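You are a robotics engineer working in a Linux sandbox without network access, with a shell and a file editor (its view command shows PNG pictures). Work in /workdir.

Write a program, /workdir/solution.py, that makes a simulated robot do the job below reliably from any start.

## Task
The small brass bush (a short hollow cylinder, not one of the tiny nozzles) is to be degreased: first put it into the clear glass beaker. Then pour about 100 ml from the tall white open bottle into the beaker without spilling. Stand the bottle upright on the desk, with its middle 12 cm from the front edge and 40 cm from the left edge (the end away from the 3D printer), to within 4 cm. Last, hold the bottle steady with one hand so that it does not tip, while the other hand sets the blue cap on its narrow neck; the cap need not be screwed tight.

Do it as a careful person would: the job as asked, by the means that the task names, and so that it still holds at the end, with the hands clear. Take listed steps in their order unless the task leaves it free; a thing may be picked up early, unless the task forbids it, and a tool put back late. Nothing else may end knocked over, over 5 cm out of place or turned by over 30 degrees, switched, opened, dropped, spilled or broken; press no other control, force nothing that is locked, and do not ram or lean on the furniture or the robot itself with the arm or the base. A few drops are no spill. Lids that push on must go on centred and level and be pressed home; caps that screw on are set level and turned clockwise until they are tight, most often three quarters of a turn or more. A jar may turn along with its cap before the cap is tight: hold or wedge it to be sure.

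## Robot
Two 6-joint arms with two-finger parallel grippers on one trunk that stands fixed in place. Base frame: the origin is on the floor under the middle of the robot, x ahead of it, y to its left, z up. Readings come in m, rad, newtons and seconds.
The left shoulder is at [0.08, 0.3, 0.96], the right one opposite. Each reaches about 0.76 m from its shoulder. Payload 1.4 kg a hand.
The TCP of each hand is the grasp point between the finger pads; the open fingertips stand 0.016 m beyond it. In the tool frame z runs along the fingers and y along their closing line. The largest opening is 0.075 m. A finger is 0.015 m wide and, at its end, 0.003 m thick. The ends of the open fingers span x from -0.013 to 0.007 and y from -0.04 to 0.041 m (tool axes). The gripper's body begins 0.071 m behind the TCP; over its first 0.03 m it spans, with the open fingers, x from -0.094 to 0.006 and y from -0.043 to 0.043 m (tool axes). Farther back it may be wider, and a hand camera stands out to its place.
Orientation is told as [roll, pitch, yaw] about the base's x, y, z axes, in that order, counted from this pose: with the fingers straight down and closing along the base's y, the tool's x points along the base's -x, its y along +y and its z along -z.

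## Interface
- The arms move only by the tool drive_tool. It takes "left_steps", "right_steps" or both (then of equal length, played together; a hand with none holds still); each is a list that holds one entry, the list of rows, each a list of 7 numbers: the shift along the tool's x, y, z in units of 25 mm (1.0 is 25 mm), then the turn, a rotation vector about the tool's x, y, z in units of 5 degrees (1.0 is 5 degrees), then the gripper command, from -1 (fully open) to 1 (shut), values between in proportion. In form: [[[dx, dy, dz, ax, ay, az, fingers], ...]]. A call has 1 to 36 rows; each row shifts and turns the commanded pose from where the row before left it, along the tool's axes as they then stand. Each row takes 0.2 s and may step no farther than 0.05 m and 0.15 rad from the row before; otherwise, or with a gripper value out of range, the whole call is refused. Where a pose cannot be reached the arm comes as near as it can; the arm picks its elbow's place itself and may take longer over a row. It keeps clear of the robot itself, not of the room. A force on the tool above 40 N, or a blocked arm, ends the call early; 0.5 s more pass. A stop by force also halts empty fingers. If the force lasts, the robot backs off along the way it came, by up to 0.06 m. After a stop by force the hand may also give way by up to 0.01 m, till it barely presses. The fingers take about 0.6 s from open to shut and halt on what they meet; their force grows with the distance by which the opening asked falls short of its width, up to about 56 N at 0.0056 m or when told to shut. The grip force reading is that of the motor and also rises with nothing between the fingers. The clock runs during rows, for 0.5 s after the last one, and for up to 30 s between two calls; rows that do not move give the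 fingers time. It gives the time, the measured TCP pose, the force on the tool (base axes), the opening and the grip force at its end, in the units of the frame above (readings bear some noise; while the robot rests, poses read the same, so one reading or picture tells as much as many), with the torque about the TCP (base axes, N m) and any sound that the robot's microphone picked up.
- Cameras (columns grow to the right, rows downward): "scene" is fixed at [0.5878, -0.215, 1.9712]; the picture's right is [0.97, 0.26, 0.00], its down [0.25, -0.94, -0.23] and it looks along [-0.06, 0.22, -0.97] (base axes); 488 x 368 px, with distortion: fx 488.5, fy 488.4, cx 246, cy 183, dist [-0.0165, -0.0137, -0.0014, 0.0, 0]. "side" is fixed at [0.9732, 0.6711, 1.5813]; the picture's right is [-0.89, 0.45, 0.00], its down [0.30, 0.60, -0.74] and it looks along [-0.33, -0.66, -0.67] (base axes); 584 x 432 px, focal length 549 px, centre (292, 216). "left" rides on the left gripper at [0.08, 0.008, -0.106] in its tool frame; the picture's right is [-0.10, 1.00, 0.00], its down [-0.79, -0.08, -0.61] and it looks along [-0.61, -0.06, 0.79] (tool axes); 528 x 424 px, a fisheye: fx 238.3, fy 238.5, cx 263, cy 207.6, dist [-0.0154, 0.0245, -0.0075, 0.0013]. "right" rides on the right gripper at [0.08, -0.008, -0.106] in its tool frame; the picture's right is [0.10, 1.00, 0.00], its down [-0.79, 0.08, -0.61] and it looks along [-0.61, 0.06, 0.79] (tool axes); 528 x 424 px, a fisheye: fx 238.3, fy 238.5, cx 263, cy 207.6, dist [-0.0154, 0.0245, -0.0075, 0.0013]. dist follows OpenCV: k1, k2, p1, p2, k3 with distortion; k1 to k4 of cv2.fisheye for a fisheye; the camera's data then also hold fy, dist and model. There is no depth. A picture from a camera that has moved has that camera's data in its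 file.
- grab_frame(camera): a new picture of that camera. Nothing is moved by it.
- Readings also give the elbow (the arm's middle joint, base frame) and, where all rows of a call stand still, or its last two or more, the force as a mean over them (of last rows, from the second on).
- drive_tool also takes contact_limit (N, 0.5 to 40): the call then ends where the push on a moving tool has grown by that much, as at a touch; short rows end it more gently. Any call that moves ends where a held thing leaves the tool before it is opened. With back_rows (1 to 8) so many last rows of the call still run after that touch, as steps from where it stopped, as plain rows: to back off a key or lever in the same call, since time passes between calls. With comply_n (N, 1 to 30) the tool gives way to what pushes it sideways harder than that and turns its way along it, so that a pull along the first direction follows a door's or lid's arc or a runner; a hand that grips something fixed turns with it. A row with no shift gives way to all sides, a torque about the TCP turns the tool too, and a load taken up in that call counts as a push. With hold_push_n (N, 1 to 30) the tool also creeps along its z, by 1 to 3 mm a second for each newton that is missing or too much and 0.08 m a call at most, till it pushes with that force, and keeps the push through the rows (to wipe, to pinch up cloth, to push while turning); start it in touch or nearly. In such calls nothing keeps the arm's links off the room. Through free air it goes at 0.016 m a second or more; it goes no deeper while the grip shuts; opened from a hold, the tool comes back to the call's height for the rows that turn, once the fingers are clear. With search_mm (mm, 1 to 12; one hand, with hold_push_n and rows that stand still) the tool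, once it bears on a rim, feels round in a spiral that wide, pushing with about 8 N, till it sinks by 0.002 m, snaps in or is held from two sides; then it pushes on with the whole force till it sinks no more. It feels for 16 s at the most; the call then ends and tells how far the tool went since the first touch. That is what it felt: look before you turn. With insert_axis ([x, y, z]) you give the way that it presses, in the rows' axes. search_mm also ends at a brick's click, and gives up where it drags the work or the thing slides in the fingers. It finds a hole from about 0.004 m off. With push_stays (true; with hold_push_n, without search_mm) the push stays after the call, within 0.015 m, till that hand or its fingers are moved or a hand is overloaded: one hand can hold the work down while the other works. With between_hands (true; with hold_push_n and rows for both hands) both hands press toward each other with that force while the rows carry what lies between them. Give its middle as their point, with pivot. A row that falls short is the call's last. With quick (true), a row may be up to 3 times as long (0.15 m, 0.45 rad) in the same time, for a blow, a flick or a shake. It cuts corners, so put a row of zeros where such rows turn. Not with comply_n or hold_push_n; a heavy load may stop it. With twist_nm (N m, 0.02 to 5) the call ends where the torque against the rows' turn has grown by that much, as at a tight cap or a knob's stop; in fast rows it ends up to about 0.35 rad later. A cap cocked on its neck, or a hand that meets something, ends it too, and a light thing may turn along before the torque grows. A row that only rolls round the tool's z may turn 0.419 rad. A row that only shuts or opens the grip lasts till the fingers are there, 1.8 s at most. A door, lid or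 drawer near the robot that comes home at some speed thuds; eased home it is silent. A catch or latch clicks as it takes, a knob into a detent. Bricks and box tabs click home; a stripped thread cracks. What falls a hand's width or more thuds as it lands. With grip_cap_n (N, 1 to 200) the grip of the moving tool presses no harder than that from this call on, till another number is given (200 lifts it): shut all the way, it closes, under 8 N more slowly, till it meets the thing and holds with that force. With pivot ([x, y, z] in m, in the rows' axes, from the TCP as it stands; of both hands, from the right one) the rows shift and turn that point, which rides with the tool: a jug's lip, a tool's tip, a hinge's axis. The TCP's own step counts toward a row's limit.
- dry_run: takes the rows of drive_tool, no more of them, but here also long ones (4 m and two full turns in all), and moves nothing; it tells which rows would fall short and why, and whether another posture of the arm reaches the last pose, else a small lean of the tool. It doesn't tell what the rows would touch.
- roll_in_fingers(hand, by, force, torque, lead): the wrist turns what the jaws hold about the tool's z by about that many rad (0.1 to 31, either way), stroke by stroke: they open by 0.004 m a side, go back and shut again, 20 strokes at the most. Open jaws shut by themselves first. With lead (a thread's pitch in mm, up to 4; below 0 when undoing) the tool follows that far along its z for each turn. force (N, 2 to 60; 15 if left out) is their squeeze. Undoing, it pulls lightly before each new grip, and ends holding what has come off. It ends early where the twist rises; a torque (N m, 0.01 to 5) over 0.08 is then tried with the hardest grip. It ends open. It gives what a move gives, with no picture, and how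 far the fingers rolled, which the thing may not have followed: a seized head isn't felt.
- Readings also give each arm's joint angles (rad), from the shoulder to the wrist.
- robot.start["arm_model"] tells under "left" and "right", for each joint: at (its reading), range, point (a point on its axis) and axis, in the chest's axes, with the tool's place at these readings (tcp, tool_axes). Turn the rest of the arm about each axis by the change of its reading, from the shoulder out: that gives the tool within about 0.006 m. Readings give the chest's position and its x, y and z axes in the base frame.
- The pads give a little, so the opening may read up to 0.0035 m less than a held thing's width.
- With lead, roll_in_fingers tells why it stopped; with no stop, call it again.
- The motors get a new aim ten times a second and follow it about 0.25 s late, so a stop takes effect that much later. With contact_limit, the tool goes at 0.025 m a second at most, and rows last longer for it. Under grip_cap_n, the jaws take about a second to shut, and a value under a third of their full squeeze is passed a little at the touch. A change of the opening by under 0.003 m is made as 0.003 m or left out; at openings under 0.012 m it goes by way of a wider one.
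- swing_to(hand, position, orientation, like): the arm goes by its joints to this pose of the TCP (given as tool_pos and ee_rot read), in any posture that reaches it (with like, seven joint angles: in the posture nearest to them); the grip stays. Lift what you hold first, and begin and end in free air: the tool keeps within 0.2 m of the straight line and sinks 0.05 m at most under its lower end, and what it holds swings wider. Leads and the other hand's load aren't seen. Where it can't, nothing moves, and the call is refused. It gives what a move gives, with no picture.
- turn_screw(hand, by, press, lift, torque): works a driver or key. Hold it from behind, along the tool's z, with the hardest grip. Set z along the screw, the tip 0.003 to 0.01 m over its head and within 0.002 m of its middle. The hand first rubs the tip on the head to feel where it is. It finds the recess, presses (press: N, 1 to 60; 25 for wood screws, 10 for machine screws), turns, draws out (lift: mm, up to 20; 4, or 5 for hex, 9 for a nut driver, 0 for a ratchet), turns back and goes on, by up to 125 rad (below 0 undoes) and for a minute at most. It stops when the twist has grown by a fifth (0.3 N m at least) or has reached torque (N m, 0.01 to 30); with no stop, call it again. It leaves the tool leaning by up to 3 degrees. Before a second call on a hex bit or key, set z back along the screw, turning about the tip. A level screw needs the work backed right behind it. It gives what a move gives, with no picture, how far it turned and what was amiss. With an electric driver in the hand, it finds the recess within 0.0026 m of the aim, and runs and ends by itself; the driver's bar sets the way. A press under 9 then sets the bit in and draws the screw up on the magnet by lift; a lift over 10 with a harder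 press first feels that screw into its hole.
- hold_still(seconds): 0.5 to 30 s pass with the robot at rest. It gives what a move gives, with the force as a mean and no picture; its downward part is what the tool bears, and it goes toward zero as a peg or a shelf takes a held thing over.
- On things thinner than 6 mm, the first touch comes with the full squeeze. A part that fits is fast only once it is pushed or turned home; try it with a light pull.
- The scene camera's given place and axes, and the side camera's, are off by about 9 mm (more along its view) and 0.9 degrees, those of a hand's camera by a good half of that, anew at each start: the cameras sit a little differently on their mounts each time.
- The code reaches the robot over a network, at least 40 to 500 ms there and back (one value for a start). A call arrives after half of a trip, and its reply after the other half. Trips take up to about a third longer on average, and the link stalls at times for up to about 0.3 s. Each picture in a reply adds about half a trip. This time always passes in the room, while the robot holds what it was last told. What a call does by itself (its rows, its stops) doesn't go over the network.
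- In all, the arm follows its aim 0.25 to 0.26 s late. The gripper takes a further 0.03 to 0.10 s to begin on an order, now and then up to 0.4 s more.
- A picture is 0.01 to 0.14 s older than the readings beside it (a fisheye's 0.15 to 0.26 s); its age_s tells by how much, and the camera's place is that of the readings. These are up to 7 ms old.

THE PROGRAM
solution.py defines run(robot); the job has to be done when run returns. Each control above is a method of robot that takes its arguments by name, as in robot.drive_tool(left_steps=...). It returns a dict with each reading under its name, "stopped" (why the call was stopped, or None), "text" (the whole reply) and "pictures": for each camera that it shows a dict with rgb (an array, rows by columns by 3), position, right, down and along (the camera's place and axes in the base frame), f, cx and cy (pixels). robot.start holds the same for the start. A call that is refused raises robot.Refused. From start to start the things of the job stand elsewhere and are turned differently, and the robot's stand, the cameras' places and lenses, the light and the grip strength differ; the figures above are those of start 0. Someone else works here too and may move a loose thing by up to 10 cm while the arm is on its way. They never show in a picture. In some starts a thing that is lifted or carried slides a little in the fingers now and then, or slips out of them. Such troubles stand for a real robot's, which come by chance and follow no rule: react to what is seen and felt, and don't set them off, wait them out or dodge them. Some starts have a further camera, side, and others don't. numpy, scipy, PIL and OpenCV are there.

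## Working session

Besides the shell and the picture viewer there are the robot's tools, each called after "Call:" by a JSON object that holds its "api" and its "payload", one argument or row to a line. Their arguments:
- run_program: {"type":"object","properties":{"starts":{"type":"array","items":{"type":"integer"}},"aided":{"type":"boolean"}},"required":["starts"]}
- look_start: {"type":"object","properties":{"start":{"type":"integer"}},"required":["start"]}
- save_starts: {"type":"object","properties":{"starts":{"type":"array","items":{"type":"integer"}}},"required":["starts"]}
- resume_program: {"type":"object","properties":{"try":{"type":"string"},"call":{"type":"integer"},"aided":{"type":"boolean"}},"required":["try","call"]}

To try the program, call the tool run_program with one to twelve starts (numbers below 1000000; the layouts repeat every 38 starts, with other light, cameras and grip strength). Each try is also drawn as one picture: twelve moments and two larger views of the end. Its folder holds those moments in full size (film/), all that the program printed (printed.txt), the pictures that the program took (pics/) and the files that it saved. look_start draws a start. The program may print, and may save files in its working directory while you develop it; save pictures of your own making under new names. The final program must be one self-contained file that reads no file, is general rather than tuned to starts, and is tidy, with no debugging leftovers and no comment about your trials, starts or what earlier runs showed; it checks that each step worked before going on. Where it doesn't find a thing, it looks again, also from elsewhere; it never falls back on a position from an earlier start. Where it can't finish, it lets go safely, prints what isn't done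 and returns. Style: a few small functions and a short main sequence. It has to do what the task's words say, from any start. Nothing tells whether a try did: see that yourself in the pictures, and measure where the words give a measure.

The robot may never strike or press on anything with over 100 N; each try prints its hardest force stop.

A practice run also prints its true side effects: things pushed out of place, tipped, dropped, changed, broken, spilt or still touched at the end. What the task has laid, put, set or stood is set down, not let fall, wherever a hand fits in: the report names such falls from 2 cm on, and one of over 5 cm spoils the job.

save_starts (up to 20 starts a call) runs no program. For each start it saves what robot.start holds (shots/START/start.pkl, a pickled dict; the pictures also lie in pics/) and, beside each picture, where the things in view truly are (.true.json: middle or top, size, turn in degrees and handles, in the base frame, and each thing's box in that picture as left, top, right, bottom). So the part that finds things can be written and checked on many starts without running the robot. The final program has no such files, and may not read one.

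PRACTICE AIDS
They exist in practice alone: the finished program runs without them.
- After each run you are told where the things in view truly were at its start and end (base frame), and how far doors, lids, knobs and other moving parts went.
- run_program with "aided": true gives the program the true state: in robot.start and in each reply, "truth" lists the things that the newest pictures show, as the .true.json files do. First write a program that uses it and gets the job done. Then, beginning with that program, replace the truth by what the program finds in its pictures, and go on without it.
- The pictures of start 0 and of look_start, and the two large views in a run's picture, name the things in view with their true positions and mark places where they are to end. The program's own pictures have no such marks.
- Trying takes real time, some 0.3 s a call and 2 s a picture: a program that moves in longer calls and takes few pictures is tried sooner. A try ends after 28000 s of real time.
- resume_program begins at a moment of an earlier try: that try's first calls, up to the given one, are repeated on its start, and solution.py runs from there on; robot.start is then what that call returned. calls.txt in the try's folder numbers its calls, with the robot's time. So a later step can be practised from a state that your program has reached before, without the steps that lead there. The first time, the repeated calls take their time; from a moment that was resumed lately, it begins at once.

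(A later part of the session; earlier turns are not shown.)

Call:
{"api": "run_program", "payload": {
  "starts": [745069,277089,819358,861235,738858,148258,575551,694923,140465,105656,162587,62628]
}}

```text
start 745069: the program ran to its end; ended at 432 s after 293 calls; force stops 0; side effects: none; picture: runs/036_start745069/film.png
truly, at the start (base frame, m): brass bush middle [0.725, 0.19, 0.758], turned 151.0 degrees; lab beaker middle [0.565, 0.106, 0.797], turned 13.0 degrees; alcohol bottle middle [0.46, -0.147, 0.827], turned -30.0 degrees; black desk top top [0.7, -0.08, 0.75], turned -90.0 degrees; alcohol bottle cap middle [0.528, -0.02, 0.758], turned -90.0 degrees; sticky note middle [0.462, -0.284, 0.754], its own corners [[0.421, -0.25, 0.753], [0.427, -0.325, 0.753], [0.502, -0.319, 0.754], [0.496, -0.244, 0.754]], 100% lying open; sticky note pad middle [0.461, -0.285, 0.751], turned -85.0 degrees; rubber grommet middle [0.53, 0.423, 0.753], turned 0.0 degrees; pennant key tag middle [0.558, 0.208, 0.753], turned -137.0 degrees; spray button middle [0.628, -0.39, 0.858], slid to -0.0 (shut 0.0, open 0.004); spray bottle middle [0.628, -0.39, 0.798], turned -142.0 degrees; spray cap middle [0.456, -0.528, 0.764], turned -90.0 degrees; pencil middle [0.627, -0.324, 0.754], turned -108.0 degrees; printed test tower middle [0.686, -0.338, 0.871], turned -82.0 degrees; pennant key tag middle [0.65, 0.187, 0.753], turned -142.0 degrees; nozzle packet middle [0.668, -0.152, 0.757], turned -140.0 degrees
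truly, at the end (base frame, m): brass bush middle [0.57, 0.103, 0.762], turned 174.0 degrees; lab beaker middle [0.565, 0.106, 0.797], turned 13.0 degrees; alcohol bottle middle [0.521, -0.1, 0.827], turned 21.0 degrees; black desk top top [0.7, -0.08, 0.75], turned -90.0 degrees; alcohol bottle cap middle [0.521, -0.1, 0.903], turned -137.0 degrees; sticky note middle [0.462, -0.284, 0.754], its own corners [[0.421, -0.25, 0.753], [0.427, -0.325, 0.753], [0.502, -0.319, 0.754], [0.496, -0.244, 0.754]], 100% lying open; spray cap middle [0.456, -0.528, 0.764], turned -90.0 degrees; rubber grommet middle [0.53, 0.423, 0.753], turned 0.0 degrees; spray button middle [0.628, -0.39, 0.858], slid to -0.0 (shut 0.0, open 0.004); pennant key tag middle [0.558, 0.208, 0.753], turned -137.0 degrees; spray bottle middle [0.628, -0.39, 0.798], turned -142.0 degrees; print head lead middle [0.666, -0.509, 1.046]
truly, parts that move: spray button slides from 0 (shut) to 4 (open) mm: -0 at the start, -0 to -0 on the way, -0 at the end; head end stop slides from 0 (shut) to 2 (open) mm: -0 at the start, -0 to -0 on the way, -0 at the end; gantry end stop slides from 0 (shut) to 2 (open) mm: -0 at the start, -0 to -0 on the way, -0 at the end; print head slides from 0 (shut) to 170 (open) mm: 0 at the start, 0 to 0 on the way, 0 at the end; right box flap turns from 0 (shut) to 255 (open) degrees: 246 at the start, 246 to 246 on the way, 246 at the end; printer power switch turns from -12 (shut) to 12 (open) degrees: -12 at the start, -12 to -12 on the way, -12 at the end; printer gantry slides from 0 (shut) to 200 (open) mm: -0 at the start, -0 to -0 on the way, -0 at the end
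Poured about 93 ml.
The job is done.

start 277089: the program ran to its end; ended at 490 s after 354 calls; force stops 0; side effects: none; picture: runs/036_start277089/film.png
truly, at the start (base frame, m): brass bush middle [0.657, 0.011, 0.758], turned 93.0 degrees; lab beaker middle [0.457, 0.02, 0.797], turned -155.0 degrees; alcohol bottle middle [0.461, -0.231, 0.827], turned 42.0 degrees; black desk top top [0.7, -0.13, 0.75], turned -90.0 degrees; alcohol bottle cap middle [0.47, -0.115, 0.758], turned -90.0 degrees; sticky note middle [0.462, -0.334, 0.754], its own corners [[0.421, -0.3, 0.753], [0.427, -0.375, 0.753], [0.502, -0.369, 0.754], [0.496, -0.294, 0.754]], 100% lying open; sticky note pad middle [0.461, -0.335, 0.751], turned -85.0 degrees; rubber grommet middle [0.53, 0.373, 0.753], turned 0.0 degrees; pennant key tag middle [0.558, 0.158, 0.753], turned -137.0 degrees; spray button middle [0.628, -0.44, 0.858], slid to -0.0 (shut 0.0, open 0.004); pencil middle [0.627, -0.374, 0.754], turned -108.0 degrees; spray bottle middle [0.628, -0.44, 0.798], turned -142.0 degrees; printed test tower middle [0.686, -0.388, 0.871], turned -82.0 degrees; spray cap middle [0.456, -0.578, 0.764], turned -90.0 degrees; nozzle packet middle [0.668, -0.202, 0.757], turned -140.0 degrees; pennant key tag middle [0.65, 0.137, 0.753], turned -142.0 degrees
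truly, at the end (base frame, m): brass bush middle [0.441, 0.022, 0.762], turned 49.0 degrees; lab beaker middle [0.456, 0.02, 0.797], turned -156.0 degrees; alcohol bottle middle [0.522, -0.152, 0.827], turned 93.0 degrees; black desk top top [0.7, -0.13, 0.75], turned -90.0 degrees; alcohol bottle cap middle [0.522, -0.152, 0.903], turned -114.0 degrees; sticky note middle [0.462, -0.334, 0.754], its own corners [[0.421, -0.3, 0.753], [0.427, -0.375, 0.753], [0.502, -0.369, 0.754], [0.496, -0.294, 0.754]], 100% lying open; sticky note pad middle [0.461, -0.335, 0.751], turned -85.0 degrees; rubber grommet middle [0.53, 0.373, 0.753], turned 0.0 degrees; spray cap middle [0.456, -0.578, 0.764], turned -90.0 degrees; spray button middle [0.628, -0.44, 0.858], slid to -0.0 (shut 0.0, open 0.004); taped box flap middle [0.573, 0.587, 0.878], turned to 238.0 degrees (shut 0.0, open 255.0); pennant key tag middle [0.558, 0.158, 0.753], turned -137.0 degrees; spray bottle middle [0.628, -0.44, 0.798], turned -142.0 degrees
truly, parts that move: spray button slides from 0 (shut) to 4 (open) mm: -0 at the start, -0 to -0 on the way, -0 at the end; head end stop slides from 0 (shut) to 2 (open) mm: -0 at the start, -0 to -0 on the way, -0 at the end; gantry end stop slides from 0 (shut) to 2 (open) mm: -0 at the start, -0 to -0 on the way, -0 at the end; taped box flap turns from 0 (shut) to 255 (open) degrees: 238 at the start, 238 to 238 on the way, 238 at the end; right box flap turns from 0 (shut) to 255 (open) degrees: 246 at the start, 246 to 246 on the way, 246 at the end; print head slides from 0 (shut) to 170 (open) mm: 0 at the start, 0 to 0 on the way, 0 at the end; printer power switch turns from -12 (shut) to 12 (open) degrees: -12 at the start, -12 to -12 on the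 way, -12 at the end
Poured about 100 ml.
The job is done.

start 819358: the program ran to its end; ended at 432 s after 291 calls; force stops 0; side effects: none; picture: runs/036_start819358/film.png
truly, at the start (base frame, m): brass bush middle [0.701, 0.031, 0.758], turned 16.0 degrees; lab beaker middle [0.435, 0.0, 0.797], turned -8.0 degrees; alcohol bottle middle [0.318, -0.111, 0.827], turned -48.0 degrees; black desk top top [0.55, -0.13, 0.75], turned -90.0 degrees; alcohol bottle cap middle [0.403, -0.07, 0.758], turned -90.0 degrees; rubber grommet middle [0.38, 0.373, 0.753], turned 0.0 degrees; sticky note middle [0.312, -0.334, 0.754], its own corners [[0.271, -0.3, 0.753], [0.277, -0.375, 0.753], [0.352, -0.369, 0.754], [0.346, -0.294, 0.754]], 100% lying open; spray button middle [0.478, -0.44, 0.858], slid to -0.0 (shut 0.0, open 0.004); sticky note pad middle [0.311, -0.335, 0.751], turned -85.0 degrees; printed test tower middle [0.536, -0.388, 0.871], turned -82.0 degrees; pencil middle [0.477, -0.374, 0.754], turned -108.0 degrees; spray bottle middle [0.478, -0.44, 0.798], turned -142.0 degrees; pennant key tag middle [0.408, 0.158, 0.753], turned -137.0 degrees; nozzle packet middle [0.518, -0.202, 0.757], turned -140.0 degrees; pennant key tag middle [0.5, 0.137, 0.753], turned -142.0 degrees; right box flap middle [0.598, 0.423, 0.862], turned to 246.0 degrees (shut 0.0, open 255.0)
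truly, at the end (base frame, m): brass bush middle [0.456, 0.001, 0.762], turned -62.0 degrees; lab beaker middle [0.434, 0.001, 0.797], turned -8.0 degrees; alcohol bottle middle [0.378, -0.15, 0.827], turned -64.0 degrees; black desk top top [0.55, -0.13, 0.75], turned -90.0 degrees; alcohol bottle cap middle [0.378, -0.15, 0.903], turned 129.0 degrees; sticky note middle [0.312, -0.334, 0.754], its own corners [[0.271, -0.3, 0.753], [0.277, -0.375, 0.753], [0.352, -0.369, 0.754], [0.346, -0.294, 0.754]], 100% lying open; sticky note pad middle [0.311, -0.335, 0.751], turned -85.0 degrees; spray button middle [0.478, -0.44, 0.858], slid to -0.0 (shut 0.0, open 0.004); rubber grommet middle [0.38, 0.373, 0.753], turned 0.0 degrees; printed test tower middle [0.536, -0.388, 0.871], turned -82.0 degrees; spray bottle middle [0.478, -0.44, 0.798], turned -142.0 degrees; taped box flap middle [0.423, 0.587, 0.878], turned to 238.0 degrees (shut 0.0, open 255.0); print head lead middle [0.516, -0.559, 1.046]; pencil middle [0.477, -0.374, 0.754], turned -108.0 degrees; pennant key tag middle [0.408, 0.158, 0.753], turned -137.0 degrees; spray cap middle [0.306, -0.578, 0.764], turned -90.0 degrees
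truly, parts that move: spray button slides from 0 (shut) to 4 (open) mm: -0 at the start, -0 to -0 on the way, -0 at the end; right box flap turns from 0 (shut) to 255 (open) degrees: 246 at the start, 246 to 246 on the way, 246 at the end; gantry end stop slides from 0 (shut) to 2 (open) mm: -0 at the start, -0 to -0 on the way, -0 at the end; head end stop slides from 0 (shut) to 2 (open) mm: -0 at the start, -0 to -0 on the way, -0 at the end; taped box flap turns from 0 (shut) to 255 (open) degrees: 238 at the start, 238 to 238 on the way, 238 at the end; print head slides from 0 (shut) to 170 (open) mm: 0 at the start, 0 to 0 on the way, 0 at the end; printer power switch turns from -12 (shut) to 12 (open) degrees: -12 at the start, -12 to -12 on the way, -12 at the end
Poured about 94 ml.
The job is done.

start 861235: the program ran to its end; ended at 469 s after 288 calls; force stops 0; side effects: none; picture: runs/036_start861235/film.png
truly, at the start (base frame, m): brass bush middle [0.725, 0.19, 0.758], turned 151.0 degrees; lab beaker middle [0.565, 0.106, 0.797], turned 13.0 degrees; alcohol bottle middle [0.46, -0.147, 0.827], turned -30.0 degrees; black desk top top [0.7, -0.08, 0.75], turned -90.0 degrees; alcohol bottle cap middle [0.528, -0.02, 0.758], turned -90.0 degrees; sticky note middle [0.462, -0.284, 0.754], its own corners [[0.421, -0.25, 0.753], [0.427, -0.325, 0.753], [0.502, -0.319, 0.754], [0.496, -0.244, 0.754]], 100% lying open; sticky note pad middle [0.461, -0.285, 0.751], turned -85.0 degrees; rubber grommet middle [0.53, 0.423, 0.753], turned 0.0 degrees; pennant key tag middle [0.558, 0.208, 0.753], turned -137.0 degrees; spray button middle [0.628, -0.39, 0.858], slid to -0.0 (shut 0.0, open 0.004); spray bottle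 middle [0.628, -0.39, 0.798], turned -142.0 degrees; spray cap middle [0.456, -0.528, 0.764], turned -90.0 degrees; pencil middle [0.627, -0.324, 0.754], turned -108.0 degrees; printed test tower middle [0.686, -0.338, 0.871], turned -82.0 degrees; pennant key tag middle [0.65, 0.187, 0.753], turned -142.0 degrees; nozzle packet middle [0.668, -0.152, 0.757], turned -140.0 degrees
truly, at the end (base frame, m): brass bush middle [0.572, 0.116, 0.762], turned 144.0 degrees; lab beaker middle [0.564, 0.106, 0.797], turned 13.0 degrees; alcohol bottle middle [0.521, -0.101, 0.827], turned 20.0 degrees; black desk top top [0.7, -0.08, 0.75], turned -90.0 degrees; alcohol bottle cap middle [0.521, -0.101, 0.903], turned -132.0 degrees; sticky note middle [0.462, -0.284, 0.754], its own corners [[0.421, -0.25, 0.753], [0.427, -0.325, 0.753], [0.502, -0.319, 0.754], [0.496, -0.244, 0.754]], 100% lying open; sticky note pad middle [0.461, -0.285, 0.751], turned -85.0 degrees; spray cap middle [0.456, -0.528, 0.764], turned -90.0 degrees; rubber grommet middle [0.53, 0.423, 0.753], turned 0.0 degrees; spray button middle [0.628, -0.39, 0.858], slid to -0.0 (shut 0.0, open 0.004); pennant key tag middle [0.558, 0.208, 0.753], turned -137.0 degrees; spray bottle middle [0.628, -0.39, 0.798], turned -142.0 degrees; print head lead middle [0.666, -0.509, 1.046]; printed test tower middle [0.686, -0.338, 0.871], turned -82.0 degrees
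truly, parts that move: spray button slides from 0 (shut) to 4 (open) mm: -0 at the start, -0 to -0 on the way, -0 at the end; head end stop slides from 0 (shut) to 2 (open) mm: -0 at the start, -0 to -0 on the way, -0 at the end; gantry end stop slides from 0 (shut) to 2 (open) mm: -0 at the start, -0 to -0 on the way, -0 at the end; print head slides from 0 (shut) to 170 (open) mm: 0 at the start, 0 to 0 on the way, 0 at the end; right box flap turns from 0 (shut) to 255 (open) degrees: 246 at the start, 246 to 246 on the way, 246 at the end; printer power switch turns from -12 (shut) to 12 (open) degrees: -12 at the start, -12 to -12 on the way, -12 at the end; print bed slides from 0 (shut) to 120 (open) mm: 0 at the start, 0 to 0 on the way, 0 at the end
Poured about 102 ml.
The job is done.

start 738858: the program ran to its end; ended at 433 s after 291 calls; force stops 0; side effects: none; picture: runs/036_start738858/film.png
truly, at the start (base frame, m): brass bush middle [0.659, 0.032, 0.758], turned -169.0 degrees; lab beaker middle [0.556, -0.04, 0.797], turned -127.0 degrees; alcohol bottle middle [0.405, -0.159, 0.827], turned 47.0 degrees; black desk top top [0.65, -0.13, 0.75], turned -90.0 degrees; alcohol bottle cap middle [0.42, -0.04, 0.758], turned -90.0 degrees; sticky note middle [0.412, -0.334, 0.754], its own corners [[0.371, -0.3, 0.753], [0.377, -0.375, 0.753], [0.452, -0.369, 0.754], [0.446, -0.294, 0.754]], 100% lying open; sticky note pad middle [0.411, -0.335, 0.751], turned -85.0 degrees; rubber grommet middle [0.48, 0.373, 0.753], turned 0.0 degrees; pennant key tag middle [0.508, 0.158, 0.753], turned -137.0 degrees; spray button middle [0.578, -0.44, 0.858], slid to -0.0 (shut 0.0, open 0.004); pencil middle [0.577, -0.374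, 0.754], turned -108.0 degrees; spray bottle middle [0.578, -0.44, 0.798], turned -142.0 degrees; printed test tower middle [0.636, -0.388, 0.871], turned -82.0 degrees; nozzle packet middle [0.618, -0.202, 0.757], turned -140.0 degrees; pennant key tag middle [0.6, 0.137, 0.753], turned -142.0 degrees; spray cap middle [0.406, -0.578, 0.764], turned -90.0 degrees
truly, at the end (base frame, m): brass bush middle [0.57, -0.03, 0.762], turned -159.0 degrees; lab beaker middle [0.556, -0.04, 0.797], turned -127.0 degrees; alcohol bottle middle [0.473, -0.148, 0.827], turned -2.0 degrees; black desk top top [0.65, -0.13, 0.75], turned -90.0 degrees; alcohol bottle cap middle [0.473, -0.148, 0.903], turned -126.0 degrees; sticky note middle [0.412, -0.334, 0.754], its own corners [[0.371, -0.3, 0.753], [0.377, -0.375, 0.753], [0.452, -0.369, 0.754], [0.446, -0.294, 0.754]], 100% lying open; sticky note pad middle [0.411, -0.335, 0.751], turned -85.0 degrees; rubber grommet middle [0.48, 0.373, 0.753], turned 0.0 degrees; spray button middle [0.578, -0.44, 0.858], slid to -0.0 (shut 0.0, open 0.004); spray cap middle [0.406, -0.578, 0.764], turned -90.0 degrees; taped box flap middle [0.523, 0.587, 0.878], turned to 238.0 degrees (shut 0.0, open 255.0); spray bottle middle [0.578, -0.44, 0.798], turned -142.0 degrees; pennant key tag middle [0.508, 0.158, 0.753], turned -137.0 degrees; printed test tower middle [0.636, -0.388, 0.871], turned -82.0 degrees; print head lead middle [0.616, -0.559, 1.046]; pencil middle [0.577, -0.374, 0.754], turned -108.0 degrees
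truly, parts that move: spray button slides from 0 (shut) to 4 (open) mm: -0 at the start, -0 to -0 on the way, -0 at the end; gantry end stop slides from 0 (shut) to 2 (open) mm: -0 at the start, -0 to -0 on the way, -0 at the end; head end stop slides from 0 (shut) to 2 (open) mm: -0 at the start, -0 to -0 on the way, -0 at the end; taped box flap turns from 0 (shut) to 255 (open) degrees: 238 at the start, 238 to 238 on the way, 238 at the end; right box flap turns from 0 (shut) to 255 (open) degrees: 246 at the start, 246 to 246 on the way, 246 at the end; print head slides from 0 (shut) to 170 (open) mm: 0 at the start, 0 to 0 on the way, 0 at the end
Poured about 102 ml.
The job is done.

start 148258: the program ran to its end; ended at 504 s after 301 calls; force stops 0; side effects: none; picture: runs/036_start148258/film.png
truly, at the start (base frame, m): brass bush middle [0.616, -0.02, 0.758], turned 89.0 degrees; lab beaker middle [0.491, 0.028, 0.797], turned 18.0 degrees; alcohol bottle middle [0.444, -0.118, 0.827], turned 10.0 degrees; black desk top top [0.7, -0.13, 0.75], turned -90.0 degrees; alcohol bottle cap middle [0.526, -0.07, 0.758], turned -90.0 degrees; sticky note middle [0.462, -0.334, 0.754], its own corners [[0.421, -0.3, 0.753], [0.427, -0.375, 0.753], [0.502, -0.369, 0.754], [0.496, -0.294, 0.754]], 100% lying open; sticky note pad middle [0.461, -0.335, 0.751], turned -85.0 degrees; rubber grommet middle [0.53, 0.373, 0.753], turned 0.0 degrees; pennant key tag middle [0.558, 0.158, 0.753], turned -137.0 degrees; spray button middle [0.628, -0.44, 0.858], slid to -0.0 (shut 0.0, open 0.004); pencil middle [0.627, -0.374, 0.754], turned -108.0 degrees; spray bottle middle [0.628, -0.44, 0.798], turned -142.0 degrees; printed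 test tower middle [0.686, -0.388, 0.871], turned -82.0 degrees; spray cap middle [0.456, -0.578, 0.764], turned -90.0 degrees; nozzle packet middle [0.668, -0.202, 0.757], turned -140.0 degrees; pennant key tag middle [0.65, 0.137, 0.753], turned -142.0 degrees
truly, at the end (base frame, m): brass bush middle [0.506, 0.042, 0.762], turned 138.0 degrees; lab beaker middle [0.49, 0.028, 0.797], turned 18.0 degrees; alcohol bottle middle [0.519, -0.148, 0.827], turned -31.0 degrees; black desk top top [0.7, -0.13, 0.75], turned -90.0 degrees; alcohol bottle cap middle [0.519, -0.148, 0.903], turned 168.0 degrees; sticky note middle [0.462, -0.334, 0.754], its own corners [[0.421, -0.3, 0.753], [0.427, -0.375, 0.753], [0.502, -0.369, 0.754], [0.496, -0.294, 0.754]], 100% lying open; sticky note pad middle [0.461, -0.335, 0.751], turned -85.0 degrees; rubber grommet middle [0.53, 0.373, 0.753], turned 0.0 degrees; spray cap middle [0.456, -0.578, 0.764], turned -90.0 degrees; spray button middle [0.628, -0.44, 0.858], slid to -0.0 (shut 0.0, open 0.004); taped box flap middle [0.573, 0.587, 0.878], turned to 238.0 degrees (shut 0.0, open 255.0); pennant key tag middle [0.558, 0.158, 0.753], turned -137.0 degrees; spray bottle middle [0.628, -0.44, 0.798], turned -142.0 degrees
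truly, parts that move: spray button slides from 0 (shut) to 4 (open) mm: -0 at the start, -0 to -0 on the way, -0 at the end; head end stop slides from 0 (shut) to 2 (open) mm: -0 at the start, -0 to -0 on the way, -0 at the end; gantry end stop slides from 0 (shut) to 2 (open) mm: -0 at the start, -0 to -0 on the way, -0 at the end; taped box flap turns from 0 (shut) to 255 (open) degrees: 238 at the start, 238 to 238 on the way, 238 at the end; right box flap turns from 0 (shut) to 255 (open) degrees: 246 at the start, 246 to 246 on the way, 246 at the end; print head slides from 0 (shut) to 170 (open) mm: 0 at the start, 0 to 0 on the way, 0 at the end; printer power switch turns from -12 (shut) to 12 (open) degrees: -12 at the start, -12 to -12 on the way, -12 at the end
Poured about 106 ml.
The job is done.

start 575551: the program ran to its end; ended at 455 s after 286 calls; force stops 0; side effects: none; picture: runs/036_start575551/film.png
truly, at the start (base frame, m): brass bush middle [0.725, 0.19, 0.758], turned 151.0 degrees; lab beaker middle [0.565, 0.106, 0.797], turned 13.0 degrees; alcohol bottle middle [0.46, -0.147, 0.827], turned -30.0 degrees; black desk top top [0.7, -0.08, 0.75], turned -90.0 degrees; alcohol bottle cap middle [0.528, -0.02, 0.758], turned -90.0 degrees; sticky note middle [0.462, -0.284, 0.754], its own corners [[0.421, -0.25, 0.753], [0.427, -0.325, 0.753], [0.502, -0.319, 0.754], [0.496, -0.244, 0.754]], 100% lying open; sticky note pad middle [0.461, -0.285, 0.751], turned -85.0 degrees; rubber grommet middle [0.53, 0.423, 0.753], turned 0.0 degrees; pennant key tag middle [0.558, 0.208, 0.753], turned -137.0 degrees; spray button middle [0.628, -0.39, 0.858], slid to -0.0 (shut 0.0, open 0.004); spray bottle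 middle [0.628, -0.39, 0.798], turned -142.0 degrees; spray cap middle [0.456, -0.528, 0.764], turned -90.0 degrees; pencil middle [0.627, -0.324, 0.754], turned -108.0 degrees; printed test tower middle [0.686, -0.338, 0.871], turned -82.0 degrees; pennant key tag middle [0.65, 0.187, 0.753], turned -142.0 degrees; nozzle packet middle [0.668, -0.152, 0.757], turned -140.0 degrees
truly, at the end (base frame, m): brass bush middle [0.56, 0.087, 0.762], turned -134.0 degrees; lab beaker middle [0.565, 0.106, 0.797], turned 13.0 degrees; alcohol bottle middle [0.52, -0.101, 0.827], turned 20.0 degrees; black desk top top [0.7, -0.08, 0.75], turned -90.0 degrees; alcohol bottle cap middle [0.52, -0.101, 0.903], turned -137.0 degrees; sticky note middle [0.462, -0.284, 0.754], its own corners [[0.421, -0.25, 0.753], [0.427, -0.325, 0.753], [0.502, -0.319, 0.754], [0.496, -0.244, 0.754]], 100% lying open; spray cap middle [0.456, -0.528, 0.764], turned -90.0 degrees; rubber grommet middle [0.53, 0.423, 0.753], turned 0.0 degrees; spray button middle [0.628, -0.39, 0.858], slid to -0.0 (shut 0.0, open 0.004); pennant key tag middle [0.558, 0.208, 0.753], turned -137.0 degrees; spray bottle middle [0.628, -0.39, 0.798], turned -142.0 degrees; print head lead middle [0.666, -0.509, 1.046]; printed test tower middle [0.686, -0.338, 0.871], turned -82.0 degrees
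truly, parts that move: spray button slides from 0 (shut) to 4 (open) mm: -0 at the start, -0 to -0 on the way, -0 at the end; head end stop slides from 0 (shut) to 2 (open) mm: -0 at the start, -0 to -0 on the way, -0 at the end; gantry end stop slides from 0 (shut) to 2 (open) mm: -0 at the start, -0 to -0 on the way, -0 at the end; print head slides from 0 (shut) to 170 (open) mm: 0 at the start, 0 to 0 on the way, 0 at the end; right box flap turns from 0 (shut) to 255 (open) degrees: 246 at the start, 246 to 246 on the way, 246 at the end; printer power switch turns from -12 (shut) to 12 (open) degrees: -12 at the start, -12 to -12 on the way, -12 at the end; printer gantry slides from 0 (shut) to 200 (open) mm: -0 at the start, -0 to -0 on the way, -0 at the end
Poured about 99 ml.
The job is done.

start 694923: the program ran to its end; ended at 418 s after 293 calls; force stops 0; side effects: none; picture: runs/036_start694923/film.png
truly, at the start (base frame, m): brass bush middle [0.768, 0.221, 0.758], turned 52.0 degrees; lab beaker middle [0.55, 0.172, 0.797], turned -43.0 degrees; alcohol bottle middle [0.332, 0.08, 0.827], turned 62.0 degrees; black desk top top [0.6, 0.02, 0.75], turned -90.0 degrees; alcohol bottle cap middle [0.445, 0.08, 0.758], turned -90.0 degrees; spray button middle [0.528, -0.29, 0.858], slid to -0.0 (shut 0.0, open 0.004); pennant key tag middle [0.458, 0.308, 0.753], turned -137.0 degrees; spray bottle middle [0.528, -0.29, 0.798], turned -142.0 degrees; spray cap middle [0.356, -0.428, 0.764], turned -90.0 degrees; sticky note middle [0.362, -0.184, 0.754], its own corners [[0.321, -0.15, 0.753], [0.327, -0.225, 0.753], [0.402, -0.219, 0.754], [0.396, -0.144, 0.754]], 100% lying open; sticky note pad middle [0.361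, -0.185, 0.751], turned -85.0 degrees; printed test tower middle [0.586, -0.238, 0.871], turned -82.0 degrees; pencil middle [0.527, -0.224, 0.754], turned -108.0 degrees; pennant key tag middle [0.55, 0.287, 0.753], turned -142.0 degrees; head end stop middle [0.555, -0.431, 0.942], slid to -0.0 (shut 0.0, open 0.002); print head middle [0.538, -0.478, 0.925], slid to 0.0 (shut 0.0, open 0.17)
truly, at the end (base frame, m): brass bush middle [0.57, 0.174, 0.762], turned 23.0 degrees; lab beaker middle [0.549, 0.172, 0.797], turned -42.0 degrees; alcohol bottle middle [0.418, -0.008, 0.827], turned 74.0 degrees; black desk top top [0.6, 0.02, 0.75], turned -90.0 degrees; alcohol bottle cap middle [0.418, -0.008, 0.903], turned -27.0 degrees; spray cap middle [0.356, -0.428, 0.764], turned -90.0 degrees; print head lead middle [0.566, -0.409, 1.046]; spray button middle [0.528, -0.29, 0.858], slid to -0.0 (shut 0.0, open 0.004); sticky note middle [0.362, -0.184, 0.754], its own corners [[0.321, -0.15, 0.753], [0.327, -0.225, 0.753], [0.402, -0.219, 0.754], [0.396, -0.144, 0.754]], 100% lying open; print head middle [0.538, -0.478, 0.925], slid to 0.0 (shut 0.0, open 0.17); sticky note pad middle [0.361, -0.185, 0.751], turned -85.0 degrees; pennant key tag middle [0.458, 0.308, 0.753], turned -137.0 degrees; spray bottle middle [0.528, -0.29, 0.798], turned -142.0 degrees; printed test tower middle [0.586, -0.238, 0.871], turned -82.0 degrees; rubber grommet middle [0.43, 0.523, 0.753], turned 0.0 degrees; printer gantry middle [0.59, -0.508, 0.941], slid to -0.0 (shut 0.0, open 0.2)
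truly, parts that move: spray button slides from 0 (shut) to 4 (open) mm: -0 at the start, -0 to -0 on the way, -0 at the end; head end stop slides from 0 (shut) to 2 (open) mm: -0 at the start, -0 to -0 on the way, -0 at the end; print head slides from 0 (shut) to 170 (open) mm: 0 at the start, 0 to 0 on the way, 0 at the end; gantry end stop slides from 0 (shut) to 2 (open) mm: -0 at the start, -0 to -0 on the way, -0 at the end; printer gantry slides from 0 (shut) to 200 (open) mm: -0 at the start, -0 to -0 on the way, -0 at the end; right box flap turns from 0 (shut) to 255 (open) degrees: 246 at the start, 246 to 246 on the way, 246 at the end; taped box flap turns from 0 (shut) to 255 (open) degrees: 238 at the start, 238 to 238 on the way, 238 at the end
Poured about 98 ml.
The job is done.

start 140465: the program ran to its end; ended at 461 s after 317 calls; force stops 0; side effects: none; picture: runs/036_start140465/film.png
truly, at the start (base frame, m): brass bush middle [0.768, 0.221, 0.758], turned 52.0 degrees; lab beaker middle [0.55, 0.172, 0.797], turned -43.0 degrees; alcohol bottle middle [0.332, 0.08, 0.827], turned 62.0 degrees; black desk top top [0.6, 0.02, 0.75], turned -90.0 degrees; alcohol bottle cap middle [0.445, 0.08, 0.758], turned -90.0 degrees; spray button middle [0.528, -0.29, 0.858], slid to -0.0 (shut 0.0, open 0.004); pennant key tag middle [0.458, 0.308, 0.753], turned -137.0 degrees; spray bottle middle [0.528, -0.29, 0.798], turned -142.0 degrees; sticky note middle [0.362, -0.184, 0.754], its own corners [[0.321, -0.15, 0.753], [0.327, -0.225, 0.753], [0.402, -0.219, 0.754], [0.396, -0.144, 0.754]], 100% lying open; spray cap middle [0.356, -0.428, 0.764], turned -90.0 degrees; sticky note pad middle [0.361, -0.185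, 0.751], turned -85.0 degrees; printed test tower middle [0.586, -0.238, 0.871], turned -82.0 degrees; pencil middle [0.527, -0.224, 0.754], turned -108.0 degrees; pennant key tag middle [0.55, 0.287, 0.753], turned -142.0 degrees; head end stop middle [0.555, -0.431, 0.942], slid to -0.0 (shut 0.0, open 0.002); gantry end stop middle [0.613, -0.374, 0.886], slid to -0.0 (shut 0.0, open 0.002)
truly, at the end (base frame, m): brass bush middle [0.568, 0.156, 0.762], turned 48.0 degrees; lab beaker middle [0.549, 0.173, 0.797], turned -43.0 degrees; alcohol bottle middle [0.416, -0.007, 0.827], turned 75.0 degrees; black desk top top [0.6, 0.02, 0.75], turned -90.0 degrees; alcohol bottle cap middle [0.416, -0.007, 0.903], turned -28.0 degrees; spray cap middle [0.356, -0.428, 0.764], turned -90.0 degrees; print head lead middle [0.566, -0.409, 1.046]; spray button middle [0.528, -0.29, 0.858], slid to -0.0 (shut 0.0, open 0.004); sticky note middle [0.362, -0.184, 0.754], its own corners [[0.321, -0.15, 0.753], [0.327, -0.225, 0.753], [0.402, -0.219, 0.754], [0.396, -0.144, 0.754]], 100% lying open; sticky note pad middle [0.361, -0.185, 0.751], turned -85.0 degrees; print head middle [0.538, -0.478, 0.925], slid to 0.0 (shut 0.0, open 0.17); pennant key tag middle [0.458, 0.308, 0.753], turned -137.0 degrees; spray bottle middle [0.528, -0.29, 0.798], turned -142.0 degrees; printed test tower middle [0.586, -0.238, 0.871], turned -82.0 degrees; rubber grommet middle [0.43, 0.523, 0.753], turned 0.0 degrees; printer gantry middle [0.59, -0.508, 0.941], slid to -0.0 (shut 0.0, open 0.2)
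truly, parts that move: spray button slides from 0 (shut) to 4 (open) mm: -0 at the start, -0 to -0 on the way, -0 at the end; head end stop slides from 0 (shut) to 2 (open) mm: -0 at the start, -0 to -0 on the way, -0 at the end; gantry end stop slides from 0 (shut) to 2 (open) mm: -0 at the start, -0 to -0 on the way, -0 at the end; print head slides from 0 (shut) to 170 (open) mm: 0 at the start, 0 to 0 on the way, 0 at the end; printer gantry slides from 0 (shut) to 200 (open) mm: -0 at the start, -0 to -0 on the way, -0 at the end; right box flap turns from 0 (shut) to 255 (open) degrees: 246 at the start, 246 to 246 on the way, 246 at the end; taped box flap turns from 0 (shut) to 255 (open) degrees: 238 at the start, 238 to 238 on the way, 238 at the end
Setback: the brass bush is not reached.
Setback: the brass bush is not where it was.
Poured about 93 ml.
The job is done.

start 105656: the program ran to its end; ended at 480 s after 338 calls; force stops 0; side effects: none; picture: runs/036_start105656/film.png
truly, at the start (base frame, m): brass bush middle [0.717, -0.032, 0.758], turned -112.0 degrees; lab beaker middle [0.691, 0.161, 0.797], turned -3.0 degrees; alcohol bottle middle [0.396, -0.151, 0.827], turned 19.0 degrees; black desk top top [0.65, -0.08, 0.75], turned -90.0 degrees; alcohol bottle cap middle [0.553, -0.02, 0.758], turned -90.0 degrees; sticky note middle [0.412, -0.284, 0.754], its own corners [[0.371, -0.25, 0.753], [0.377, -0.325, 0.753], [0.452, -0.319, 0.754], [0.446, -0.244, 0.754]], 100% lying open; sticky note pad middle [0.411, -0.285, 0.751], turned -85.0 degrees; pennant key tag middle [0.508, 0.208, 0.753], turned -137.0 degrees; rubber grommet middle [0.48, 0.423, 0.753], turned 0.0 degrees; spray button middle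 [0.578, -0.39, 0.858], slid to -0.0 (shut 0.0, open 0.004); spray bottle middle [0.578, -0.39, 0.798], turned -142.0 degrees; pencil middle [0.577, -0.324, 0.754], turned -108.0 degrees; printed test tower middle [0.636, -0.338, 0.871], turned -82.0 degrees; spray cap middle [0.406, -0.528, 0.764], turned -90.0 degrees; pennant key tag middle [0.6, 0.187, 0.753], turned -142.0 degrees; nozzle packet middle [0.618, -0.152, 0.757], turned -140.0 degrees
truly, at the end (base frame, m): brass bush middle [0.681, 0.166, 0.762], turned -56.0 degrees; lab beaker middle [0.691, 0.161, 0.797], turned -2.0 degrees; alcohol bottle middle [0.469, -0.103, 0.827], turned 39.0 degrees; black desk top top [0.65, -0.08, 0.75], turned -90.0 degrees; alcohol bottle cap middle [0.469, -0.103, 0.903], turned -24.0 degrees; sticky note middle [0.412, -0.284, 0.754], its own corners [[0.371, -0.25, 0.753], [0.377, -0.325, 0.753], [0.452, -0.319, 0.754], [0.446, -0.244, 0.754]], 100% lying open; sticky note pad middle [0.411, -0.285, 0.751], turned -85.0 degrees; spray cap middle [0.406, -0.528, 0.764], turned -90.0 degrees; rubber grommet middle [0.48, 0.423, 0.753], turned 0.0 degrees; spray button middle [0.578, -0.39, 0.858], slid to -0.0 (shut 0.0, open 0.004); pennant key tag middle [0.508, 0.208, 0.753], turned -137.0 degrees; print head lead middle [0.616, -0.509, 1.046]; spray bottle middle [0.578, -0.39, 0.798], turned -142.0 degrees; printed test tower middle [0.636, -0.338, 0.871], turned -82.0 degrees; pencil middle [0.577, -0.324, 0.754], turned -108.0 degrees; print head middle [0.588, -0.578, 0.925], slid to 0.0 (shut 0.0, open 0.17)
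truly, parts that move: spray button slides from 0 (shut) to 4 (open) mm: -0 at the start, -0 to -0 on the way, -0 at the end; head end stop slides from 0 (shut) to 2 (open) mm: -0 at the start, -0 to -0 on the way, -0 at the end; gantry end stop slides from 0 (shut) to 2 (open) mm: -0 at the start, -0 to -0 on the way, -0 at the end; print head slides from 0 (shut) to 170 (open) mm: 0 at the start, 0 to 0 on the way, 0 at the end; taped box flap turns from 0 (shut) to 255 (open) degrees: 238 at the start, 238 to 238 on the way, 238 at the end; right box flap turns from 0 (shut) to 255 (open) degrees: 246 at the start, 246 to 246 on the way, 246 at the end; printer power switch turns from -12 (shut) to 12 (open) degrees: -12 at the start, -12 to -12 on the way, -12 at the end
Setback: the brass bush does not stay in the fingers.
Poured about 100 ml.
The job is done.

start 162587: the program ran to its end; ended at 575 s after 376 calls; force stops 0; side effects: none; picture: runs/036_start162587/film.png
truly, at the start (base frame, m): brass bush middle [0.674, 0.093, 0.758], turned 148.0 degrees; lab beaker middle [0.732, 0.019, 0.797], turned -84.0 degrees; alcohol bottle middle [0.495, -0.034, 0.827], turned 139.0 degrees; black desk top top [0.75, -0.08, 0.75], turned -90.0 degrees; alcohol bottle cap middle [0.592, -0.02, 0.758], turned -90.0 degrees; sticky note middle [0.512, -0.284, 0.754], its own corners [[0.471, -0.25, 0.753], [0.477, -0.325, 0.753], [0.552, -0.319, 0.754], [0.546, -0.244, 0.754]], 100% lying open; sticky note pad middle [0.511, -0.285, 0.751], turned -85.0 degrees; rubber grommet middle [0.58, 0.423, 0.753], turned 0.0 degrees; pennant key tag middle [0.608, 0.208, 0.753], turned -137.0 degrees; spray cap middle [0.506, -0.528, 0.764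], turned -90.0 degrees; spray button middle [0.678, -0.39, 0.858], slid to -0.0 (shut 0.0, open 0.004); spray bottle middle [0.678, -0.39, 0.798], turned -142.0 degrees; pencil middle [0.677, -0.324, 0.754], turned -108.0 degrees; printed test tower middle [0.736, -0.338, 0.871], turned -82.0 degrees; pennant key tag middle [0.7, 0.187, 0.753], turned -142.0 degrees; nozzle packet middle [0.718, -0.152, 0.757], turned -140.0 degrees
truly, at the end (base frame, m): brass bush middle [0.731, 0.035, 0.762], turned 156.0 degrees; lab beaker middle [0.732, 0.019, 0.797], turned -84.0 degrees; alcohol bottle middle [0.568, -0.108, 0.827], turned 169.0 degrees; black desk top top [0.75, -0.08, 0.75], turned -90.0 degrees; alcohol bottle cap middle [0.568, -0.108, 0.903], turned -45.0 degrees; sticky note middle [0.512, -0.284, 0.754], its own corners [[0.471, -0.25, 0.753], [0.477, -0.325, 0.753], [0.552, -0.319, 0.754], [0.546, -0.244, 0.754]], 100% lying open; sticky note pad middle [0.511, -0.285, 0.751], turned -85.0 degrees; spray cap middle [0.506, -0.528, 0.764], turned -90.0 degrees; rubber grommet middle [0.58, 0.423, 0.753], turned 0.0 degrees; spray button middle [0.678, -0.39, 0.858], slid to -0.0 (shut 0.0, open 0.004)
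truly, parts that move: spray button slides from 0 (shut) to 4 (open) mm: -0 at the start, -0 to -0 on the way, -0 at the end; head end stop slides from 0 (shut) to 2 (open) mm: -0 at the start, -0 to -0 on the way, -0 at the end; print head slides from 0 (shut) to 170 (open) mm: 0 at the start, 0 to 0 on the way, 0 at the end; gantry end stop slides from 0 (shut) to 2 (open) mm: -0 at the start, -0 to -0 on the way, -0 at the end; right box flap turns from 0 (shut) to 255 (open) degrees: 246 at the start, 246 to 246 on the way, 246 at the end; taped box flap turns from 0 (shut) to 255 (open) degrees: 238 at the start, 238 to 238 on the way, 238 at the end
Poured about 97 ml.
The job is done.

start 62628: the program ran to its end; ended at 426 s after 271 calls; force stops 0; side effects: none; picture: runs/036_start62628/film.png
truly, at the start (base frame, m): brass bush middle [0.703, 0.148, 0.758], turned -42.0 degrees; lab beaker middle [0.547, 0.126, 0.797], turned 79.0 degrees; alcohol bottle middle [0.526, -0.091, 0.827], turned -71.0 degrees; black desk top top [0.7, -0.08, 0.75], turned -90.0 degrees; alcohol bottle cap middle [0.47, 0.037, 0.758], turned -90.0 degrees; sticky note middle [0.462, -0.284, 0.754], its own corners [[0.421, -0.25, 0.753], [0.427, -0.325, 0.753], [0.502, -0.319, 0.754], [0.496, -0.244, 0.754]], 100% lying open; sticky note pad middle [0.461, -0.285, 0.751], turned -85.0 degrees; rubber grommet middle [0.53, 0.423, 0.753], turned 0.0 degrees; pennant key tag middle [0.558, 0.208, 0.753], turned -137.0 degrees; spray button middle [0.628, -0.39, 0.858], slid to -0.0 (shut 0.0, open 0.004); spray bottle middle [0.628, -0.39, 0.798], turned -142.0 degrees; spray cap middle [0.456, -0.528, 0.764], turned -90.0 degrees; pencil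 middle [0.627, -0.324, 0.754], turned -108.0 degrees; printed test tower middle [0.686, -0.338, 0.871], turned -82.0 degrees; pennant key tag middle [0.65, 0.187, 0.753], turned -142.0 degrees; nozzle packet middle [0.668, -0.152, 0.757], turned -140.0 degrees
truly, at the end (base frame, m): lab beaker middle [0.546, 0.127, 0.797], turned 79.0 degrees; alcohol bottle middle [0.525, -0.099, 0.827], turned -41.0 degrees; black desk top top [0.7, -0.08, 0.75], turned -90.0 degrees; alcohol bottle cap middle [0.525, -0.099, 0.903], turned -138.0 degrees; sticky note middle [0.462, -0.284, 0.754], its own corners [[0.421, -0.25, 0.753], [0.427, -0.325, 0.753], [0.502, -0.319, 0.754], [0.496, -0.244, 0.754]], 100% lying open; sticky note pad middle [0.461, -0.285, 0.751], turned -85.0 degrees; spray cap middle [0.456, -0.528, 0.764], turned -90.0 degrees; rubber grommet middle [0.53, 0.423, 0.753], turned 0.0 degrees; spray button middle [0.628, -0.39, 0.858], slid to -0.0 (shut 0.0, open 0.004); pennant key tag middle [0.558, 0.208, 0.753], turned -137.0 degrees; spray bottle middle [0.628, -0.39, 0.798], turned -142.0 degrees; print head lead middle [0.666, -0.509, 1.046]
truly, parts that move: spray button slides from 0 (shut) to 4 (open) mm: -0 at the start, -0 to -0 on the way, -0 at the end; head end stop slides from 0 (shut) to 2 (open) mm: -0 at the start, -0 to -0 on the way, -0 at the end; gantry end stop slides from 0 (shut) to 2 (open) mm: -0 at the start, -0 to -0 on the way, -0 at the end; print head slides from 0 (shut) to 170 (open) mm: 0 at the start, 0 to 0 on the way, 0 at the end; right box flap turns from 0 (shut) to 255 (open) degrees: 246 at the start, 246 to 246 on the way, 246 at the end; printer power switch turns from -12 (shut) to 12 (open) degrees: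 -12 at the start, -12 to -12 on the way, -12 at the end; printer gantry slides from 0 (shut) to 200 (open) mm: -0 at the start, -0 to -0 on the way, -0 at the end; print bed slides from 0 (shut) to 120 (open) mm: 0 at the start, 0 to 0 on the way, 0 at the end
Poured about 102 ml.
The job is done.
```

```bash
cd /workdir; cp solution.py dev/final_v3.py; rm -rf dev/src_v3; cp -r dev/src dev/src_v3; cat dev/level.py | head -40; echo ------; cat dev/level2.py; echo -----; cat dev/level4.py
```

```text
# python3 dev/level.py RUN : last pour picture of each try with 80/100/120 ml marks on the beaker's near wall -> v/lev*.png
from off import *
import json
from PIL import Image
def load(f):
    p=json.load(open(f)); p['rgb']=np.array(Image.open(f[:-4]+'png').convert('RGB')); return p
tiles=[]
for d in sorted(glob.glob('runs/%s_*'%sys.argv[1])):
    s=int(d.split('start')[1]); F=[f for f in sorted(glob.glob(d+'/pics/*.json')) if 'left' in f or 'right' in f]; J=[json.load(open(f)) for f in F]
    best=(0,0,0)
    for i in range(len(F)):
        same=[k for k in range(i,len(F)) if norm(np.subtract(J[k]['position'],J[i]['position']))<.0025 and F[k][-9:]==F[i][-9:] and k-i<45]
        if len(same)>best[0]: best=(len(same),same[1] if len(same)>1 else i,same[-1])
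    n,a,b=best; h='left' if 'left' in F[a] else 'right'; st=pickle.load(open(f'shots/{s%38}/start.pkl','rb')); arm=FakeArm(h,st)
    v0,v1=(View(arm,load(F[k]),.075) for k in (a,b))
    C=v0.camera; C2=shift(place(C))@turn(manh(v0))@shift(-place(C))@C
    class W(View): camera=C2
    v0.__class__=v1.__class__=W; foot=tfoot(s,BEAKER)
    f,sc=search([v0],BEAKER,foot[:2]-.08,foot[:2]+.08,4); pose,_,share=measure([v0],BEAKER,shift(f),.02,.01,spans=(8,5,3,2))
    foot=place(pose); eye=place(C2); az=np.arctan2(*(eye-foot)[1::-1]); 
    # rectified crop looking at the beaker's middle, upright
    mid=foot+.04*Z; z=unit(mid-eye); x=unit(np.cross(z,Z)); y=np.cross(z,x); D=norm(mid-eye); N=310; k=.125/N
    u,w=np.meshgrid((np.arange(N)-N/2)*k,(np.arange(N)-N/2)*k); pts=mid+u[...,None]*x+w[...,None]*y
    px=v1.project(pts.reshape(-1,3)).reshape(N,N,2).astype(np.float32); im0,im1=(cv2.remap(v.rgb,px,None,cv2.INTER_CUBIC) for v in (v0,v1))
    g=np.median(im0,(0,1))/np.median(im1,(0,1)); diff=np.clip(110+260*np.log((im1*g+6).clip(1)/(im0+6).clip(1)),0,255).astype(np.uint8)[...,::-1].copy()
    im=gam(im1*(85/np.median(im1)),.8)
    def to(p): q=p-eye; return np.c_[q@x,q@y]/(q@z)[:,None]*D/k+N/2
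    for ml,col in ((80,(0,255,255)),(100,(0,0,255)),(120,(0,255,0))):
        for ang in (np.linspace(-.12,.12,9),np.pi+np.linspace(-.12,.12,9),np.linspace(1.5,1.7,5),-np.linspace(1.5,1.7,5)):
            r=foot+np.c_[BEAKER_BORE*np.cos(az+ang),BEAKER_BORE*np.sin(az+ang),0*ang+BEAKER_FLOOR+ml*1e-6/(np.pi*BEAKER_BORE**2)]
            for t in (im,diff): cv2.polylines(t,[to(r).round().astype(np.int32)],False,col,1)
    for hh in (0,.095):
        ang=np.linspace(0,6.28,24)
        for q in to(foot+np.c_[.035*np.cos(ang),.035*np.sin(ang),0*ang+hh]): cv2.circle(im,q.round().astype(int).tolist(),1,(255,0,255),-1)
    said=[l for l in open(d+'/printed.txt') if 'Poured' in l]
    cv2.putText(im,'%d %s'%(s,said[0].split()[2] if said else '-'),(3,14),0,.5,(255,255,255),1); tiles.append(np.hstack([im,diff])); print(s,n,F[a][-14:],F[b][-14:],round(sc,2),round(share,2))
for i in range(0,len(tiles),6):
    t=tiles[i:i+6]; t+=[0*t[0]]*(-len(t)%2); cv2.imwrite('v/lev%d.png'%(i//6),np.vstack([np.hstack(t[j:j+2]) for j in range(0,len(t),2)]))
------
# python3 dev/level2.py RUN.. : unwraps the beaker's wall (angle x height) before/after the pour -> v/unw.pkl
from off import *
import json
from PIL import Image
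def load(f):
    p=json.load(open(f)); p['rgb']=np.array(Image.open(f[:-4]+'png').convert('RGB')); return p
out={}
for d in sorted(sum((glob.glob('runs/%s_*'%r) for r in sys.argv[1:]),[])):
    s=int(d.split('start')[1]); F=[f for f in sorted(glob.glob(d+'/pics/*.json')) if 'left' in f or 'right' in f]; J=[json.load(open(f)) for f in F]
    said=[l for l in open(d+'/printed.txt') if 'Poured' in l]
    if not said: continue
    best=(0,0,0)
    for i in range(len(F)):
        same=[k for k in range(i,len(F)) if norm(np.subtract(J[k]['position'],J[i]['position']))<.0025 and F[k][-9:]==F[i][-9:] and k-i<45]
        if len(same)>best[0]: best=(len(same),same)
    same=best[1]; h='left' if 'left' in F[same[0]] else 'right'; st=pickle.load(open(f'shots/{s%38}/start.pkl','rb')); arm=FakeArm(h,st)
    V=[View(arm,load(F[k]),.075) for k in same]; v1=V[-1]
    C=v1.camera; C2=shift(place(C))@turn(manh(v1))@shift(-place(C))@C
    class W(View): camera=C2
    for v in V: v.__class__=W
    foot=tfoot(s,BEAKER); f,sc=search([V[4]],BEAKER,foot[:2]-.03,foot[:2]+.03,4); pose,_,share=measure(V[3:7],BEAKER,shift(f),.02,.01,spans=(8,5,3,2))
    out[d[5:]]=dict(said=float(said[0].split()[2]),C=C2,pose=pose,share=share,rgb=[np.uint8(v.rgb.clip(0,255)) for v in V],raw=[F[k] for k in same],lens=(v1.focal,v1.centre,v1.lens))
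    print(d[5:],len(same),round(sc,2),round(share,2),said[0].split()[2])
pickle.dump(out,open('v/unw.pkl','wb'))
-----
# level of the surface from its near and far edge (difference to the empty beaker)
from level3 import *
hs=np.arange(.02,.05,.0001); T=[]; rows=[]
for k,e in D.items():
    b,a=raw(e,[-1]),raw(e,range(2,6)); d=np.log(b+6)-np.log(a+6); d=cv2.GaussianBlur(d,(0,0),.5); res=[]
    for angs in (np.linspace(-.9,.9,90),np.pi+np.linspace(-.9,.9,90)):
        u=unwrap(e,d,.032,angs,hs); g=norm(u[12:]-u[:-12],axis=-1); prof=np.median(g,1); res.append(1e3*hs[6:-6][prof.argmax()])
    rows.append((k,e['said'],*res,e['share']))
ref=[r for r in rows if r[0].startswith('031')][0]
for k,said,n,f,sh in rows: print('%-16s said %3d near %.1f far %.1f -> %3.0f %3.0f  fit %.2f'%(k,said,n,f,104+(n-ref[2])*3.3,104+(f-ref[3])*3.3,sh))
```

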